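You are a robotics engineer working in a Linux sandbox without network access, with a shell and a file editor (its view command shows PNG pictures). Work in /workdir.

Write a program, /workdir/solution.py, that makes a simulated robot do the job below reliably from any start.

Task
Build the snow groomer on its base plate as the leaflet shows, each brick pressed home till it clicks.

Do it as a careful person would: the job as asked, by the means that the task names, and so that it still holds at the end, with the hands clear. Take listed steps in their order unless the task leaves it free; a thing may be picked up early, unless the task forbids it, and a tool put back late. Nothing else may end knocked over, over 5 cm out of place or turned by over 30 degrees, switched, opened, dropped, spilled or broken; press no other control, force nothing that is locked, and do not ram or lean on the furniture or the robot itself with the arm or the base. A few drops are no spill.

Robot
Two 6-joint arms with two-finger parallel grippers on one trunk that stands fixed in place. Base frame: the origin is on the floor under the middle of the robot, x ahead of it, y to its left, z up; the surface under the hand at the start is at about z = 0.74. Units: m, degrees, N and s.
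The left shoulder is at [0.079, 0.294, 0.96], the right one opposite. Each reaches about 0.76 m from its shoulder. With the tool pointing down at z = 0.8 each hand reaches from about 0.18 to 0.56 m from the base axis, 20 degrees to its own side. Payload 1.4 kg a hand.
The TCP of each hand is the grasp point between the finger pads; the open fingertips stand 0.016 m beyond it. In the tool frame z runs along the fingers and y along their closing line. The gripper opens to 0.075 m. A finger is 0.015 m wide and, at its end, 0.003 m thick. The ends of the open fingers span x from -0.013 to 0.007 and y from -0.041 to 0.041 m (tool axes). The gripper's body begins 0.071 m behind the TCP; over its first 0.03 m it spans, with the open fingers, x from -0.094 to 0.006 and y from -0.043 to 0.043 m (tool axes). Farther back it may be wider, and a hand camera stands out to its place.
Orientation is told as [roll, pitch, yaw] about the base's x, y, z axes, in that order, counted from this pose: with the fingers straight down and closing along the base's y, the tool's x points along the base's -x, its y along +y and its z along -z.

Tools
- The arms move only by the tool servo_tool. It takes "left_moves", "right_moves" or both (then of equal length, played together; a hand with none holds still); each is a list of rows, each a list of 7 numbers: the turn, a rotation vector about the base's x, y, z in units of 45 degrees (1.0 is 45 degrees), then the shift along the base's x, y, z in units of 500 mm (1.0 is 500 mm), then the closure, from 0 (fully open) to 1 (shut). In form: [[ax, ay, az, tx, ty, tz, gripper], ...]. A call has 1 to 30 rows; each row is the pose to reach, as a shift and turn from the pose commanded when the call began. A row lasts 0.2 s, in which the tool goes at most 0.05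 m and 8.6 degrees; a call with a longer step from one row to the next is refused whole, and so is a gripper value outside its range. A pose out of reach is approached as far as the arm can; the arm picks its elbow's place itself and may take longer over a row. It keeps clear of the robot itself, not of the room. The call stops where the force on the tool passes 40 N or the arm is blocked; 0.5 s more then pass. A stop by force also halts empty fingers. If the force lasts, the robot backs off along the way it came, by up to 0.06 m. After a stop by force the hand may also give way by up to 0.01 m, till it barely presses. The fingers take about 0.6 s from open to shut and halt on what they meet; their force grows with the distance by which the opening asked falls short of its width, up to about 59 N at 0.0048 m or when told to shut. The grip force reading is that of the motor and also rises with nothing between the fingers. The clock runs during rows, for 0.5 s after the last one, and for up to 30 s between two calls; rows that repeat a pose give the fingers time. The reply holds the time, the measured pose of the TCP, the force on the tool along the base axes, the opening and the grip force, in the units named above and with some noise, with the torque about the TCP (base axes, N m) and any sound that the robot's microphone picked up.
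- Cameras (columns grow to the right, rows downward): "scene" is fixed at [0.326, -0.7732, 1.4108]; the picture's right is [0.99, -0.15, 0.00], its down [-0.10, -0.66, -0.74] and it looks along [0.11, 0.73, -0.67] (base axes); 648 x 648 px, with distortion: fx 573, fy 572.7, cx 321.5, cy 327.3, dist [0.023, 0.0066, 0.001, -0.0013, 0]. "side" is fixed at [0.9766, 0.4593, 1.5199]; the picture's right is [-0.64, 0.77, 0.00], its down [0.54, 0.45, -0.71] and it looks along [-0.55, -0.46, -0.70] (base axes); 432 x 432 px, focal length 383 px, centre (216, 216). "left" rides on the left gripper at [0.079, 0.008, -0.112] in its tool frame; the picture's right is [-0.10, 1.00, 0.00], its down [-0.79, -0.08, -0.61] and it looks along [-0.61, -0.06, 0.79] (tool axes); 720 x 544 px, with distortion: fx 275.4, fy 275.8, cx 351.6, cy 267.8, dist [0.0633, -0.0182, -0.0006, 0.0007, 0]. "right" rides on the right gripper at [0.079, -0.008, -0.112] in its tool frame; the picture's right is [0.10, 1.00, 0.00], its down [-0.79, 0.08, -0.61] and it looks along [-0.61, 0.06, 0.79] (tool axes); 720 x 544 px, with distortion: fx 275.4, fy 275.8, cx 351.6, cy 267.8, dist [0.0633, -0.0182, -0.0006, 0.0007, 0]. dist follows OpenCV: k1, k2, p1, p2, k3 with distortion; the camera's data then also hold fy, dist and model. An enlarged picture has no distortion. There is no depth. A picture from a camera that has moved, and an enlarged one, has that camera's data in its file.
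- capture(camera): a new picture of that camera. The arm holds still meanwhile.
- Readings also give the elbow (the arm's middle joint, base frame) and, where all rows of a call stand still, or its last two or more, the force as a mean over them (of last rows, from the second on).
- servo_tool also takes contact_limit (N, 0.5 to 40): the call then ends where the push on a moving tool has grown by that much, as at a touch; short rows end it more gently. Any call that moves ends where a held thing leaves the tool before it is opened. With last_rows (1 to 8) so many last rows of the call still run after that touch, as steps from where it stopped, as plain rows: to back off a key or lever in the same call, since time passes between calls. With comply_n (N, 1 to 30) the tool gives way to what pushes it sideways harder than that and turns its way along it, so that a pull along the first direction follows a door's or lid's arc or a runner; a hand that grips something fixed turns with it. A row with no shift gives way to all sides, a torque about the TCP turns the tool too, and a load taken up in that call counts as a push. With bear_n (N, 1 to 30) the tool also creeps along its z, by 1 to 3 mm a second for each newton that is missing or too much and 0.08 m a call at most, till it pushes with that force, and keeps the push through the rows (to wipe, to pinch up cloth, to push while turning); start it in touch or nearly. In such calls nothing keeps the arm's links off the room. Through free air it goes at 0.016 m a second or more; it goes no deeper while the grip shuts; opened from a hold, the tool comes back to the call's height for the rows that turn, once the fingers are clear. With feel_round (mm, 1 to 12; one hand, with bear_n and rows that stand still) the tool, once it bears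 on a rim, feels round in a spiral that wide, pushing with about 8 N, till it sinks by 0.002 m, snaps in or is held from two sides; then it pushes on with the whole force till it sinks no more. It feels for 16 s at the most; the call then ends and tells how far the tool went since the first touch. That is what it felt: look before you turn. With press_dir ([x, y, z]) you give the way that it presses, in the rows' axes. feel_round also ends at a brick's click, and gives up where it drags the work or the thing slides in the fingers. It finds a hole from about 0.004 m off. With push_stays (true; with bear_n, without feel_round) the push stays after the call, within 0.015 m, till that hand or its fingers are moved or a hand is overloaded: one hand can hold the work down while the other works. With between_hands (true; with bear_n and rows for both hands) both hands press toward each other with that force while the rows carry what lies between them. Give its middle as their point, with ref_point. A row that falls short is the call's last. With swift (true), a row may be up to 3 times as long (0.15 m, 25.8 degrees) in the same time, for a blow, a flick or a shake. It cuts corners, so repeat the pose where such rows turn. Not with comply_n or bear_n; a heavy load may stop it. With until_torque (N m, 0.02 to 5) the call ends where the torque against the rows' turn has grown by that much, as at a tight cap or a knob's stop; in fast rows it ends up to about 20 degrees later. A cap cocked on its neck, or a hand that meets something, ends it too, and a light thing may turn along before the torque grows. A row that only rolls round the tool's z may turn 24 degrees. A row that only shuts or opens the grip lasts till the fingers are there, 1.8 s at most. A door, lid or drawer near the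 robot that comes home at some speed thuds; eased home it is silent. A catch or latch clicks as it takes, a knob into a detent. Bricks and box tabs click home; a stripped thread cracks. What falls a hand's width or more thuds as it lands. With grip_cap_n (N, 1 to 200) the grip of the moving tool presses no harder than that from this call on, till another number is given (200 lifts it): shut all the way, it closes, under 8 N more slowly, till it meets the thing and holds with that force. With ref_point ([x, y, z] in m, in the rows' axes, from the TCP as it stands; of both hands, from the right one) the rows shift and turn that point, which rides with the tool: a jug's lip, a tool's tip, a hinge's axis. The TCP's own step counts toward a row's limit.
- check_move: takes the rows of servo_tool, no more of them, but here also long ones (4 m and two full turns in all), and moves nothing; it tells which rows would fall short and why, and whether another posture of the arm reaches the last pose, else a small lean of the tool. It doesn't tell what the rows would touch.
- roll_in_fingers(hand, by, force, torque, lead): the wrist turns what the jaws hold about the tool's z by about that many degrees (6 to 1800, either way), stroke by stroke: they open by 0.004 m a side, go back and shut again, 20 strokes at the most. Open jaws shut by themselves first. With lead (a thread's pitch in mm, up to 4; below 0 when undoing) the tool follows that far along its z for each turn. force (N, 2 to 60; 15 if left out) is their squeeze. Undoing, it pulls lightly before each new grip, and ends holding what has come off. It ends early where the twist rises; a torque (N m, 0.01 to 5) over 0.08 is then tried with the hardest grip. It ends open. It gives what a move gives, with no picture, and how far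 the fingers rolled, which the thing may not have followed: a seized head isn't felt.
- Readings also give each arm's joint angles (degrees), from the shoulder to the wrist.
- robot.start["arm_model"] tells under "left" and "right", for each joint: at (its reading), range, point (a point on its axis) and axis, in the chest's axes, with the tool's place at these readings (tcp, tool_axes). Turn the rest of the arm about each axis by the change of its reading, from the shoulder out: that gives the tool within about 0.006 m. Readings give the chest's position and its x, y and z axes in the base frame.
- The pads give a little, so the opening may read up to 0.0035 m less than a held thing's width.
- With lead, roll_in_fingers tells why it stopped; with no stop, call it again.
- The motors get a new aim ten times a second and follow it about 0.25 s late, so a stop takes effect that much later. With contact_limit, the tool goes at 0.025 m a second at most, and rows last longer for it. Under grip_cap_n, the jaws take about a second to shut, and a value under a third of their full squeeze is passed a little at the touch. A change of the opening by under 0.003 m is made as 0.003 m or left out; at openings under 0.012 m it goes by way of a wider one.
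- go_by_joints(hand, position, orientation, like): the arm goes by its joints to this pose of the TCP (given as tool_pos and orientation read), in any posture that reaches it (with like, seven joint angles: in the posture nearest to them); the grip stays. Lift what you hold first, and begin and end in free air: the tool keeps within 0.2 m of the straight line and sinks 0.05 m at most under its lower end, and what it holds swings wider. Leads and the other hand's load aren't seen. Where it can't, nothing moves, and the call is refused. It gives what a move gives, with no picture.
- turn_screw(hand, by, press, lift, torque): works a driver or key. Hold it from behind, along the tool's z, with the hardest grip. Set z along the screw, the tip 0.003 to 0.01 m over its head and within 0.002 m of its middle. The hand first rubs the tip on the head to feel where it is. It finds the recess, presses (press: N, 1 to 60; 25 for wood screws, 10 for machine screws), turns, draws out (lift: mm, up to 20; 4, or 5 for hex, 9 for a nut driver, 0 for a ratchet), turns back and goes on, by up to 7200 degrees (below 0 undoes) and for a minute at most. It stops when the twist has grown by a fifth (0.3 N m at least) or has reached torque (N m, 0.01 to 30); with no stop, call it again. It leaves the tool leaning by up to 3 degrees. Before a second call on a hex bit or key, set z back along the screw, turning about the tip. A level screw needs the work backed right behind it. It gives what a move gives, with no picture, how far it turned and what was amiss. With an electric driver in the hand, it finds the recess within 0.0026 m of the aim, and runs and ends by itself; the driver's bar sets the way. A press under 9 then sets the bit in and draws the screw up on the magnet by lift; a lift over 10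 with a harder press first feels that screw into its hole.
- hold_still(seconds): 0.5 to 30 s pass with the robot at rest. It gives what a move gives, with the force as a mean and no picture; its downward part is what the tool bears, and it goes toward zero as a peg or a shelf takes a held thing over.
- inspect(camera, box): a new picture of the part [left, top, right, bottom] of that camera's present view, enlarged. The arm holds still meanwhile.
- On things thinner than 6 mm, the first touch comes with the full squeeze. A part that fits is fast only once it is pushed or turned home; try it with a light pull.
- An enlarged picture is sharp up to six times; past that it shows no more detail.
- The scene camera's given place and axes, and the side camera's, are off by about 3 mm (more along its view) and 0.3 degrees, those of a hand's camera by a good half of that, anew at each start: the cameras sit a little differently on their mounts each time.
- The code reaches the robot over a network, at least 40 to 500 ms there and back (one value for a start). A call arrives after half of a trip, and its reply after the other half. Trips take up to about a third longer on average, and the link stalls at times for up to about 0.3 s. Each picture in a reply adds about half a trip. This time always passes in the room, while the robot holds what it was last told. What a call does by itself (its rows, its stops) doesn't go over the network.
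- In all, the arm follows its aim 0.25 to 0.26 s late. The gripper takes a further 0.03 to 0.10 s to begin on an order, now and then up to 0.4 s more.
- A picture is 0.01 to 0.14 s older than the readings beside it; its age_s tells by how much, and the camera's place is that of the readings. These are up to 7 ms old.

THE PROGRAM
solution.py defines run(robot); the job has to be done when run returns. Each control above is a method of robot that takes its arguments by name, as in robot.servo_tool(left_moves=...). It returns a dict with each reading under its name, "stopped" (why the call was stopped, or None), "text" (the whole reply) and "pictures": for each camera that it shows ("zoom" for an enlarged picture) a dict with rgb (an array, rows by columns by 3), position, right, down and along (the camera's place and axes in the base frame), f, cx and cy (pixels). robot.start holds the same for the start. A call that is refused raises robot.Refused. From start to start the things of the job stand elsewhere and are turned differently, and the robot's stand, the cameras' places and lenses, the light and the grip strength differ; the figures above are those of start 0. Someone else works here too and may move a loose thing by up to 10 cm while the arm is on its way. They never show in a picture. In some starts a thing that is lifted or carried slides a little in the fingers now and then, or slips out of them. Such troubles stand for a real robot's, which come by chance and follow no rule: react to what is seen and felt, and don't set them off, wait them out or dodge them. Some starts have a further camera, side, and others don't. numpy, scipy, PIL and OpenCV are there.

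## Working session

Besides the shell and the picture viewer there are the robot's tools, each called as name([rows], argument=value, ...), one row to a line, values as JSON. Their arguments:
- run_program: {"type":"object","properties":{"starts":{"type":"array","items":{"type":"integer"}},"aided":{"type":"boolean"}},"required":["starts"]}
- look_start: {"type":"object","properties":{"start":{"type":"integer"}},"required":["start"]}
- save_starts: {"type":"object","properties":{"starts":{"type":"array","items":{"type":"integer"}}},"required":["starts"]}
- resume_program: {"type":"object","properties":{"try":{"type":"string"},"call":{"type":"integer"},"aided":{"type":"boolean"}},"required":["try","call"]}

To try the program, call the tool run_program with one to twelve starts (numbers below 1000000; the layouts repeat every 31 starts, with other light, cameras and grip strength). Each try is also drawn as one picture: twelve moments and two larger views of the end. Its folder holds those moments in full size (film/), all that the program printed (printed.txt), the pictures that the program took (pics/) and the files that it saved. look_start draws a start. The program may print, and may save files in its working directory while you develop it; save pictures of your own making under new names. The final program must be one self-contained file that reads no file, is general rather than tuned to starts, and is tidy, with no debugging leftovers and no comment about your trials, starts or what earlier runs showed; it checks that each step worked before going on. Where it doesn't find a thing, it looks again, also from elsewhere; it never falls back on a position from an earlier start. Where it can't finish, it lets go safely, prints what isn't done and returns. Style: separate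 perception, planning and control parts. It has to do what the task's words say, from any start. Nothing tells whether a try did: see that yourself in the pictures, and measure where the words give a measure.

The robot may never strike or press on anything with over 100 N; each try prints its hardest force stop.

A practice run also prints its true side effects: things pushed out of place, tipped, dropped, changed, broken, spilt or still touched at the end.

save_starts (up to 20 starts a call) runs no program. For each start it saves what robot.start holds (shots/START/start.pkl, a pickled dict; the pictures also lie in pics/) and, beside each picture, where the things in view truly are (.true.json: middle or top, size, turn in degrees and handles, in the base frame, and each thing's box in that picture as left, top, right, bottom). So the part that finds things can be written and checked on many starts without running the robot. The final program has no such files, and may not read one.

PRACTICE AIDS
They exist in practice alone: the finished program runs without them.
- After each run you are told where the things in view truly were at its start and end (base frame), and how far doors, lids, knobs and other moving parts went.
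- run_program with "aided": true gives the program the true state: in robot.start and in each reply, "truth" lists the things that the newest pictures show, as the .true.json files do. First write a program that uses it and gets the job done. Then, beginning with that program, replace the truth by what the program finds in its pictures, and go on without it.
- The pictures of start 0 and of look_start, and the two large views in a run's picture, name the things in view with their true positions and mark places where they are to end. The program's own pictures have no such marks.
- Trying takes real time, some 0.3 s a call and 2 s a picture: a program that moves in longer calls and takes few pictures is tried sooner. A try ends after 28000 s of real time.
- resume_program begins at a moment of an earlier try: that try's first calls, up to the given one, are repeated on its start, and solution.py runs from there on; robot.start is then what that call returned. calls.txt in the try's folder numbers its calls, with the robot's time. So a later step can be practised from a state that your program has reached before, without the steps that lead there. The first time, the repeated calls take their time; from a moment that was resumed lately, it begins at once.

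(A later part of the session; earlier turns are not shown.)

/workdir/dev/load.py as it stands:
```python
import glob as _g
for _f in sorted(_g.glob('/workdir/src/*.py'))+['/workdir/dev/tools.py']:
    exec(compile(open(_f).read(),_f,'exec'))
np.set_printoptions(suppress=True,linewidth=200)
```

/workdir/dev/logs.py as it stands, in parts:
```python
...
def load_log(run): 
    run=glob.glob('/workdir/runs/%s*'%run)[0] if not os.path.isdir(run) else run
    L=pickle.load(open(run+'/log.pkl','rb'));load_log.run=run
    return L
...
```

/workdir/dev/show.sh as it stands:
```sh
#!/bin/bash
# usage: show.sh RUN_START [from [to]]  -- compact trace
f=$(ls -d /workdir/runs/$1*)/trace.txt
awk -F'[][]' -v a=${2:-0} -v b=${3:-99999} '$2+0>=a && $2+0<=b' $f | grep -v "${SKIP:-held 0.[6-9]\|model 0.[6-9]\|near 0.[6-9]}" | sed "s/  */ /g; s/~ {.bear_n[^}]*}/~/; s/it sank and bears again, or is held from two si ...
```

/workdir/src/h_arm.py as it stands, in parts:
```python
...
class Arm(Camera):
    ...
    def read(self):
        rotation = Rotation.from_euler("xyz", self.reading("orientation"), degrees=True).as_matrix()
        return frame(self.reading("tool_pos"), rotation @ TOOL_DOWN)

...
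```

```bash
cd /workdir; grep -n "STEP BUILD black 2x2" runs/030_start133/trace.txt | head -2; dev/show.sh 030_start133 225 330 | cut -c1-120; cat runs/030_start133/printed.txt | tail -5
```

```text
148:[244] STEP BUILD black 2x2 slope right 0/32 cost 0.2 from [ 0.352 -0.382] to [ 0.032 -0.032] t=498
187:[300] STEP BUILD black 2x2 slope right -10/32 cost 1.3 from [ 0.552 -0.449] to [0.032 0.032] t=600
[225] Et 0.2 0.1 0.2 0.5 -0.3 0.2 off 0.32 s 0.79 0.83 F 0.3 0.3 25.8
[226] press 36 F 4.4 -0.5 30.5 T -0.12 0.84 -0.04
[228] ease F 4.2 -1.1 4.7 T 0.02 0.48 0.05
[232] DONE short 1 q [ 6. 41. 87. 52. 102. 83.]
[232] TAMP right [73. -0. 47.] -10/14t
[239] ~ {} heard: click
[239] press 18 F -2.9 -0.3 18.6 T 0.12 -0.04 0.01
[242] ease F -2.2 -0.5 7.0 T 0.08 -0.06 -0.02
[244] short 0
[244] STEP BUILD black 2x2 slope right 0/32 cost 0.2 from [ 0.352 -0.382] to [ 0.032 -0.032] t=498
[250] shut 30.8 -0.6 -0.1 0.6 -0.3 0.2 0.3
[254] Ew -2.1 -1.0 25.1 0.0 -0.1 0.4 off 2.36 s 0.74 0.77 F -0.2 -0.2 0.9
[256] E -1.0 -2.1 7.0 0.2 0.2 0.1 off 2.36 s 0.74 0.82 F -1.2 0.9 0.8
[258] E -0.7 -2.0 6.3 0.2 0.2 0.0 off 2.08 s 0.74 0.82 F -2.3 0.6 1.2
[260] E 0.0 0.4 6.9 0.4 0.2 -0.0 off 0.40 s 0.74 0.82 F -2.4 0.0 0.9
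[260] rub d1.8 miss -0.0 out 0.01 1.0 by -0.0 -0.0 0.0 plate 435.0 -207.0 
[262] Et 0.1 -0.0 3.0 0.4 0.5 -0.1 off 0.15 s 0.74 0.82 F -3.8 -1.0 1.0
[263] press 18 F 1.2 -0.1 17.7 T -0.16 0.08 0.04
[264] press 30 F 1.2 0.2 26.3 T -0.2 0.14 0.02
[265] Et 0.1 0.0 0.2 0.3 0.4 -0.1 off 0.12 s 0.74 0.82 F 1.2 0.2 26.3
[266] press 36 F -0.1 0.2 33.1 T 0.0 0.17 0.03
[269] ease F -0.2 0.0 7.1 T -0.08 0.07 0.06
[272] DONE short 1 q [ 8. 37. 97. 48. 91. 85.]
[272] TAMP right [ 25. -32. 47.] -10/14t
[279] press 18 F -3.0 1.5 18.7 T 0.11 -0.02 0.02
[280] press 30 F -0.9 1.4 30.0 T 0.2 -0.02 0.05
[281] press 36 F -1.2 0.8 32.0 T 0.12 -0.1 0.05
[282] ~ {} the force on the tool passed its limit at 46 N (the readings are from after the stop)
[282] press 46 F -1.6 -1.2 9.2 T 0.0 -0.08 0.05
[283] ease F 0.7 1.4 4.4 T 0.01 0.02 0.0
[285] short 1
[285] TAMP right [ 23. -32. 47.] -10/14t
[292] press 18 F -0.2 -3.2 18.4 T -0.07 -0.02 0.02
[293] press 30 F -1.6 -2.2 29.2 T -0.12 -0.07 -0.01
[294] press 36 F 0.2 -0.8 31.0 T -0.04 -0.01 -0.02
[295] ~ {} the force on the tool passed its limit at 45 N (the readings are from after the stop)
[295] press 46 F -2.0 -0.2 10.6 T 0.04 -0.03 -0.03
[296] ease F -0.6 -1.4 3.3 T -0.04 0.0 0.0
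[298] short 1
[300] seat black 2x2 slope False
[300] STEP BUILD black 2x2 slope right -10/32 cost 1.3 from [ 0.552 -0.449] to [0.032 0.032] t=600
[306] shut 30.8 -0.2 -0.1 -1.9 -0.2 -0.1 0.1
[311] Ew -1.1 -1.9 25.3 0.5 0.9 -0.6 off 2.13 s 0.71 0.77 F -2.4 -1.1 1.9
[313] E -0.8 -0.8 7.1 0.1 -0.1 -0.2 off 1.17 s 0.71 0.77 F -0.9 -1.0 0.3
[315] E -2.1 0.2 5.7 0.0 -0.1 -0.1 off 2.13 s 0.71 0.76 F -2.9 -1.8 -0.2
[317] E -2.1 0.1 5.6 0.1 -0.1 -0.1 off 2.15 s 0.71 0.77 F 1.2 -0.1 -0.7
[319] E -2.1 -0.6 5.2 -0.1 -0.1 -0.0 off 2.16 s 0.71 0.77 F -2.5 -1.5 0.5
[321] E -2.1 -0.6 5.4 -0.1 -0.1 -0.0 off 2.15 s 0.71 0.76 F -0.1 -0.1 -0.7
[321] rub d1.8 miss 0.4 out 0.01 1.0 by 0.0 0.0 -0.0 plate 496.8 -191.7 
[323] Et -1.2 2.5 4.4 0.4 -0.5 0.1 off 2.80 s 0.71 0.77 F -2.7 -1.3 0.8
[323] rub d1.8 miss -0.2 out 0.01 1.0 by -0.0 0.0 -0.0 plate 496.8 -192.7 
[325] Et -0.9 1.9 4.4 0.4 -0.6 0.2 off 2.09 s 0.71 0.76 F -3.2 -1.1 1.5
[325] rub d1.1 miss -0.4 out 0.01 1.0 by -0.0 0.0 -0.0 plate 496.6 -192.5 
[327] Et -1.0 2.6 5.0 0.5 -0.7 0.2 off 2.79 s 0.71 0.77 F -3.2 -1.7 0.3
[327] rub d2.0 miss -0.4 out 0.01 1.0 by -0.0 0.0 -0.0 plate 496.1 -191.1 
[329] Et -1.9 2.2 4.7 0.3 -0.9 0.4 off 2.95 s 0.71 0.77 F -2.7 -2.1 0.1
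[329] rub d2.9 miss 0.6 out 0.01 1.0 by -0.0 0.0 -0.0 plate 496.2 -191.1 
the black 2x2 slope doesn't go onto its studs
```

```bash
cd /workdir; cat > /tmp/a.py <<'E'
exec(open('/workdir/dev/load.py').read()); exec(open('/workdir/dev/logs.py').read())
import collections
c=collections.Counter()
for s in range(132,140):
    L=load_log('030_start%d'%s)
    for i,(n,k,r) in enumerate(L):
        if 'heard' in r or 'click' in r.get('text',''): c[(n,str(r.get('heard')))]+=1
print(c)
L=load_log('030_start133')
for i in range(259,273):
    r=L[i][2]; print(i,L[i][0],r.get('time_s'),r.get('right_tool_pos'),r.get('right_contact_force'),r.get('right_wrist_torque'),[x for x in r['text'].split('\n') if not x.startswith(('left','right','chest','time'))])
E
python /tmp/a.py; grep -n "click" runs/030_start133/calls.txt | head -5; sed -n 258,272p runs/030_start133/calls.txt | cut -c1-200; ls runs/030_start133
```

```text
Counter({('servo_tool', 'click'): 123, ('servo_tool', 'pop'): 5, ('servo_tool', 'click, pop'): 2, ('servo_tool', 'pop, click, pop'): 1})
259 servo_tool 523.5 [0.4369, -0.2081, 0.7743] [-2.4, 0.0, 0.9] [-0.01, -0.01, 0.01] []
260 inspect None None None None ['3.71 times; it has an f, cx and cy of its own']
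261 servo_tool 527.8 [0.4361, -0.2077, 0.7702] [-3.8, -1.0, 1.0] [-0.05, -0.04, 0.03] []
262 inspect None None None None ['3.67 times; it has an f, cx and cy of its own']
263 servo_tool 530.8 [0.4351, -0.2087, 0.7655] [1.2, -0.1, 17.7] [-0.16, 0.08, 0.04] []
264 servo_tool 532.8 [0.4321, -0.2104, 0.7623] [1.2, 0.2, 26.3] [-0.2, 0.14, 0.02] []
265 inspect None None None None ['3.53 times; it has an f, cx and cy of its own']
266 servo_tool 536.1 [0.4302, -0.2104, 0.7588] [-0.1, 0.2, 33.1] [0.0, 0.17, 0.03] []
267 servo_tool 538.1 [0.435, -0.2074, 0.7653] [0.4, -0.8, 19.2] [-0.26, 0.13, 0.07] []
268 servo_tool 540.0 [0.4357, -0.207, 0.7664] [-0.4, 0.0, 9.2] [-0.17, 0.1, 0.04] []
269 servo_tool 542.0 [0.4358, -0.2071, 0.7666] [-0.2, 0.0, 7.1] [-0.08, 0.07, 0.06] []
270 servo_tool 543.2 [0.4351, -0.2079, 0.7647] [-1.5, -0.8, 1.1] [0.03, 0.0, 0.0] []
271 servo_tool 544.5 [0.4349, -0.2078, 0.8041] [1.1, -1.5, -1.8] [0.03, 0.04, -0.02] []
272 inspect None None None None ['1.79 times; it has an f, cx and cy of its own']
258 522.0 s inspect
259 523.5 s servo_tool
260 523.7 s inspect
261 527.8 s servo_tool
262 528.1 s inspect
263 530.8 s servo_tool
264 532.8 s servo_tool
265 533.1 s inspect
266 536.1 s servo_tool
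267 538.1 s servo_tool
268 540.0 s servo_tool
269 542.0 s servo_tool
270 543.2 s servo_tool
271 544.5 s servo_tool
272 544.8 s inspect
calls.txt
cases.pkl
film
film.png
log.pkl
pics
printed.txt
solution.py
trace.txt
```

```bash
cd /workdir; grep -n "mounted\|\.aimed\|\.read\b\|\.command" src/*.py | grep -v "^src/h_arm"; cat src/b_bricks.py; grep -n "def tamps" -B2 -A32 src/g_grasps.py
```

```text
src/e_calib.py:112:        return self.model.correction(self.q) @ self.read @ self.model.true_mount @ self.plate
src/i_work.py:29:    def mounted(self, view):
src/i_work.py:30:        view = super().mounted(view)
src/i_work.py:110:            down = (target - self.aimed)[2, 3]
src/i_work.py:114:                self.steer(raised(self.aimed, down - 0.0025), row_shift=0.002)
src/i_work.py:117:                self.steer(raised(self.aimed, down + over + 0.001), row_shift=0.004)
src/i_work.py:372:        aimed = inv(target) @ hand.aimed @ self.load.held
src/i_work.py:384:            hand.command = between(hand.command, hand.read, 1 / look)
src/j_job.py:37:                sightings.append(Sighting(hand.model, view.q, view.read, inv(view.pose) @ plate))


# ======================================================================================
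# The bricks, the leaflet and the hand
# ======================================================================================

PITCH, BRICK, THIN = 0.016, 0.0192, 0.0064
STUD_HEIGHT, STUD_RADIUS, STUD_BORE = 0.0042, 0.00463, 0.00292
PLAY = 0.00025      # a side stands this far inside its grid line, and its lower edge as far up
LIP = 0.0069        # height of the low side of a slope


def hull_planes(points):
    return ConvexHull(points).equations


def line_samples(a, b, step):
    count = max(2, int(np.linalg.norm(b - a) / step))
    share = (np.arange(count)[:, None] + 0.5) / count
    return a + share * (b - a), np.tile(unit(b - a), (count, 1))


def ring_samples(centres, radius, count):
    a = 2 * np.pi * (np.arange(count) + 0.5) / count
    ring, along = np.c_[np.cos(a), np.sin(a), 0 * a], np.c_[-np.sin(a), np.cos(a), 0 * a]
    return (np.asarray(centres)[:, None] + radius * ring).reshape(-1, 3), np.tile(along, (len(centres), 1))


class Shape:
    """A kind of brick. Its origin is the middle of its underside; a slope falls toward +x."""

    def __init__(self, name, colour, nx, ny, height=BRICK, form="box"):
        self.name, self.colour, self.height, self.form = name, colour, height, form
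        self.half = np.array([nx, ny]) * PITCH / 2 - PLAY
        self.radius = self.half[0] if form == "round" else np.linalg.norm(self.half)
        self.period = 2 * np.pi if form == "slope" else np.pi / 2 if nx == ny else np.pi
        if form == "round" and nx == 1:
            self.period = np.pi / 6
        self.turns = np.array([upright(0, 0, 0, a) for a in np.arange(0, 2 * np.pi - 0.01, self.period)])
        self.studs = np.array([[(i - (nx - 1) / 2) * PITCH, (j - (ny - 1) / 2) * PITCH, height]
                               for i in range(1 if form == "slope" else nx) for j in range(ny)])
        hx, hy = self.half
        if form == "round":
            self.corners = ring_samples([[0, 0, PLAY], [0, 0, height]], hx, 24)[0]
            body = [ring_samples([[0, 0, z]], hx, 16 * nx + 12) for z in (PLAY, height)]
        else:
            section = [(-hx, PLAY), (hx, PLAY), (hx, height), (-hx, height)]
            if form == "slope":
                section[2:3] = [(hx, LIP), (0, height)]
            ends = np.array([[[x, y, z] for x, z in section] for y in (-hy, hy)])
            self.corners = ends.reshape(-1, 3)
            edges = list(zip(*ends)) + [(end[i - 1], end[i]) for end in ends for i in range(len(end))]
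            body = [line_samples(a, b, 0.002) for a, b in edges]
        self.planes = hull_planes(self.corners)
        tops = self.studs + UP * STUD_HEIGHT
        rings = [ring_samples(tops, STUD_RADIUS, 12), ring_samples(tops, STUD_BORE, 12),
                 ring_samples(self.studs, STUD_RADIUS, 12)]
        self.points = np.vstack([p for p, _ in body + rings])
        self.tangents = np.vstack([t for _, t in body + rings])
        self.on_body = np.arange(len(self.points)) < sum(len(p) for p, _ in body)
        self.outline = np.vstack([self.corners, ring_samples(tops, STUD_RADIUS, 8)[0]])

    def __repr__(self):
        return self.name


BASE_PLATE = Shape("base plate", "blue", 12, 8, THIN)
GREY_2X4 = Shape("grey 2x4 brick", "grey", 2, 4)
BLACK_2X4 = Shape("black 2x4 brick", "black", 2, 4)
WHITE_2X4 = Shape("white 2x4 brick", "white", 2, 4)
RED_2X6 = Shape("red 2x6 brick", "red", 2, 6)
RED_PLATE = Shape("red 2x4 plate", "red", 2, 4, THIN)
YELLOW_1X2 = Shape("yellow 1x2 brick", "yellow", 1, 2)
YELLOW_SLOPE = Shape("yellow 2x4 slope", "yellow", 2, 4, form="slope")
RED_SLOPE = Shape("red 2x4 slope", "red", 2, 4, form="slope")
BLACK_SLOPE = Shape("black 2x2 slope", "black", 2, 2, form="slope")
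GREY_ROUND = Shape("grey round brick", "grey", 1, 1, form="round")
ORANGE_ROUND = Shape("orange round brick", "orange", 2, 2, form="round")


@dataclass(eq=False)
class Seat:
    """Where the leaflet puts a brick: its middle in studs from the plate's corner stud."""
    step: int
    shape: Shape
    u: float
    v: float
    level: float
    turned: float = 0

    @property
    def pose(self):
        return upright((self.u - 5.5) * PITCH, (self.v - 3.5) * PITCH, THIN + self.level * BRICK,
                       np.radians(self.turned))


LEAFLET = [
    Seat(2, GREY_2X4, 0.5, 3.5, 0), Seat(2, YELLOW_SLOPE, 10.5, 3.5, 0),
    Seat(3, BLACK_SLOPE, 7.5, 1.5, 0), Seat(3, BLACK_SLOPE, 7.5, 5.5, 0),
    Seat(4, BLACK_2X4, 4.5, 1.5, 0, 90), Seat(4, BLACK_2X4, 4.5, 5.5, 0, 90),
    Seat(5, YELLOW_1X2, 7, 1.5, 1), Seat(5, YELLOW_1X2, 7, 5.5, 1), Seat(5, RED_2X6, 5.5, 3.5, 1),
    Seat(6, RED_2X6, 3.5, 3.5, 1),
    Seat(7, WHITE_2X4, 5.5, 3.5, 2),
    Seat(8, RED_PLATE, 5.5, 3.5, 3), Seat(8, RED_SLOPE, 3.5, 3.5, 2, 180),
    Seat(9, GREY_ROUND, 4, 2, 3), Seat(9, ORANGE_ROUND, 5.5, 3.5, 3 + THIN / BRICK),
]

TABLE = 0.74        # about; the true height is measured
OPEN = 0.075
TIP = 0.016         # the fingertips' place along the tool's z
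FINGER_POINT = np.array([0.0071, 0.0, 0.0138])       # between the fingers' corners that stand out in their camera
# Sections of a finger, from its tip up: z, least x, greatest x, thickness (tool frame).
FINGER = np.array([[TIP, -0.0055, 0.007, 0.0025], [-0.012, -0.030, 0.007, 0.0067],
                   [-0.033, -0.052, 0.008, 0.016], [-0.060, -0.097, 0.009, 0.028]])


def box_points(low, high, step=1.0):
    axes = [np.linspace(a, b, int((b - a) / step) + 2) for a, b in zip(low, high)]
    return np.array(list(itertools.product(*axes)))


# The gripper's body, the wrist motor, the camera's arm and the camera (tool frame).
HAND = np.vstack([box_points((-0.097, -0.055, -0.1), (0.009, 0.055, -0.06), 0.041),
                  box_points((-0.135, -0.03, -0.2), (-0.07, 0.03, -0.14)),
                  box_points((0.0, -0.008, -0.131), (0.075, 0.008, -0.13), 0.02),
                  apply(frame((0.086, 0, -0.122), turn([0, -0.66, 0])),
                        box_points((-0.011, -0.019, -0.011), (0.011, 0.019, 0.011), 0.02))])


def hand_blocks(opening, grown):
    """Corner points of the convex pieces of the hand that its own camera sees."""
    fingers = [np.array([[x, side * (opening / 2 + y), z + grown] for z, x0, x1, thick in FINGER[i:i + 2]
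                         for x in (x0 - grown, x1 + grown) for y in (-grown / 2, thick + grown)])
               for side in (-1, 1) for i in range(len(FINGER) - 1)]
    return fingers + [box_points((-0.097, -0.06, -0.12), (0.009 + grown, 0.06, -0.06 + grown))]


@functools.lru_cache(None)
def hand_points(narrowest, widest):
    """Points on the hand while the fingers move between two openings."""
    points = []
    for z in TIP - np.array([0, 3, 6, 10, 14, 19, 25, 32, 40, 50, 62]) / 1000:
        x0, x1, thick = (np.interp(-z, -FINGER[:, 0], FINGER[:, i]) for i in (1, 2, 3))
        points += [[x, side * y, z] for x in np.linspace(x0, x1, 3 + int((x1 - x0) / 0.02))
                   for y in (narrowest / 2, widest / 2 + thick) for side in (-1, 1)]
    return np.vstack([points, HAND])
448-        return None if self.site is None else self.clear(brick, holds=[hold])
449-
450:    def tamps(self, seat):
451-        """The best ways to press on a built brick near its middle and toward each of its sides."""
452-        blocks, plate = Blocks(self.world.things(seat)), self.world.plate
453-        free = [poke for poke in pokes_at(seat) if spare_room(blocks, plate @ poke.pose, poke, poke.opening).min() > 0]
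454-        holds = [Hold(poke.cost + reach_cost(arm, plate @ poke.pose), arm, poke) for poke in free for arm in self.arms]
455-        holds, found = [hold for hold in holds if np.isfinite(hold.cost)], []
456-        for spot in apply(seat.pose, np.c_[[[0, 0], [1, 0], [-1, 0], [0, 1], [0, -1]] * seat.shape.half, [0] * 5]):
457-            best = min(holds, default=None,
458-                       key=lambda hold: hold.cost + 300 * np.linalg.norm(apply(hold.grasp.pose, [0, 0, TIP])[:2] - spot[:2]))
459-            found += [best] * (best is not None and best not in found)
460-        return found
```

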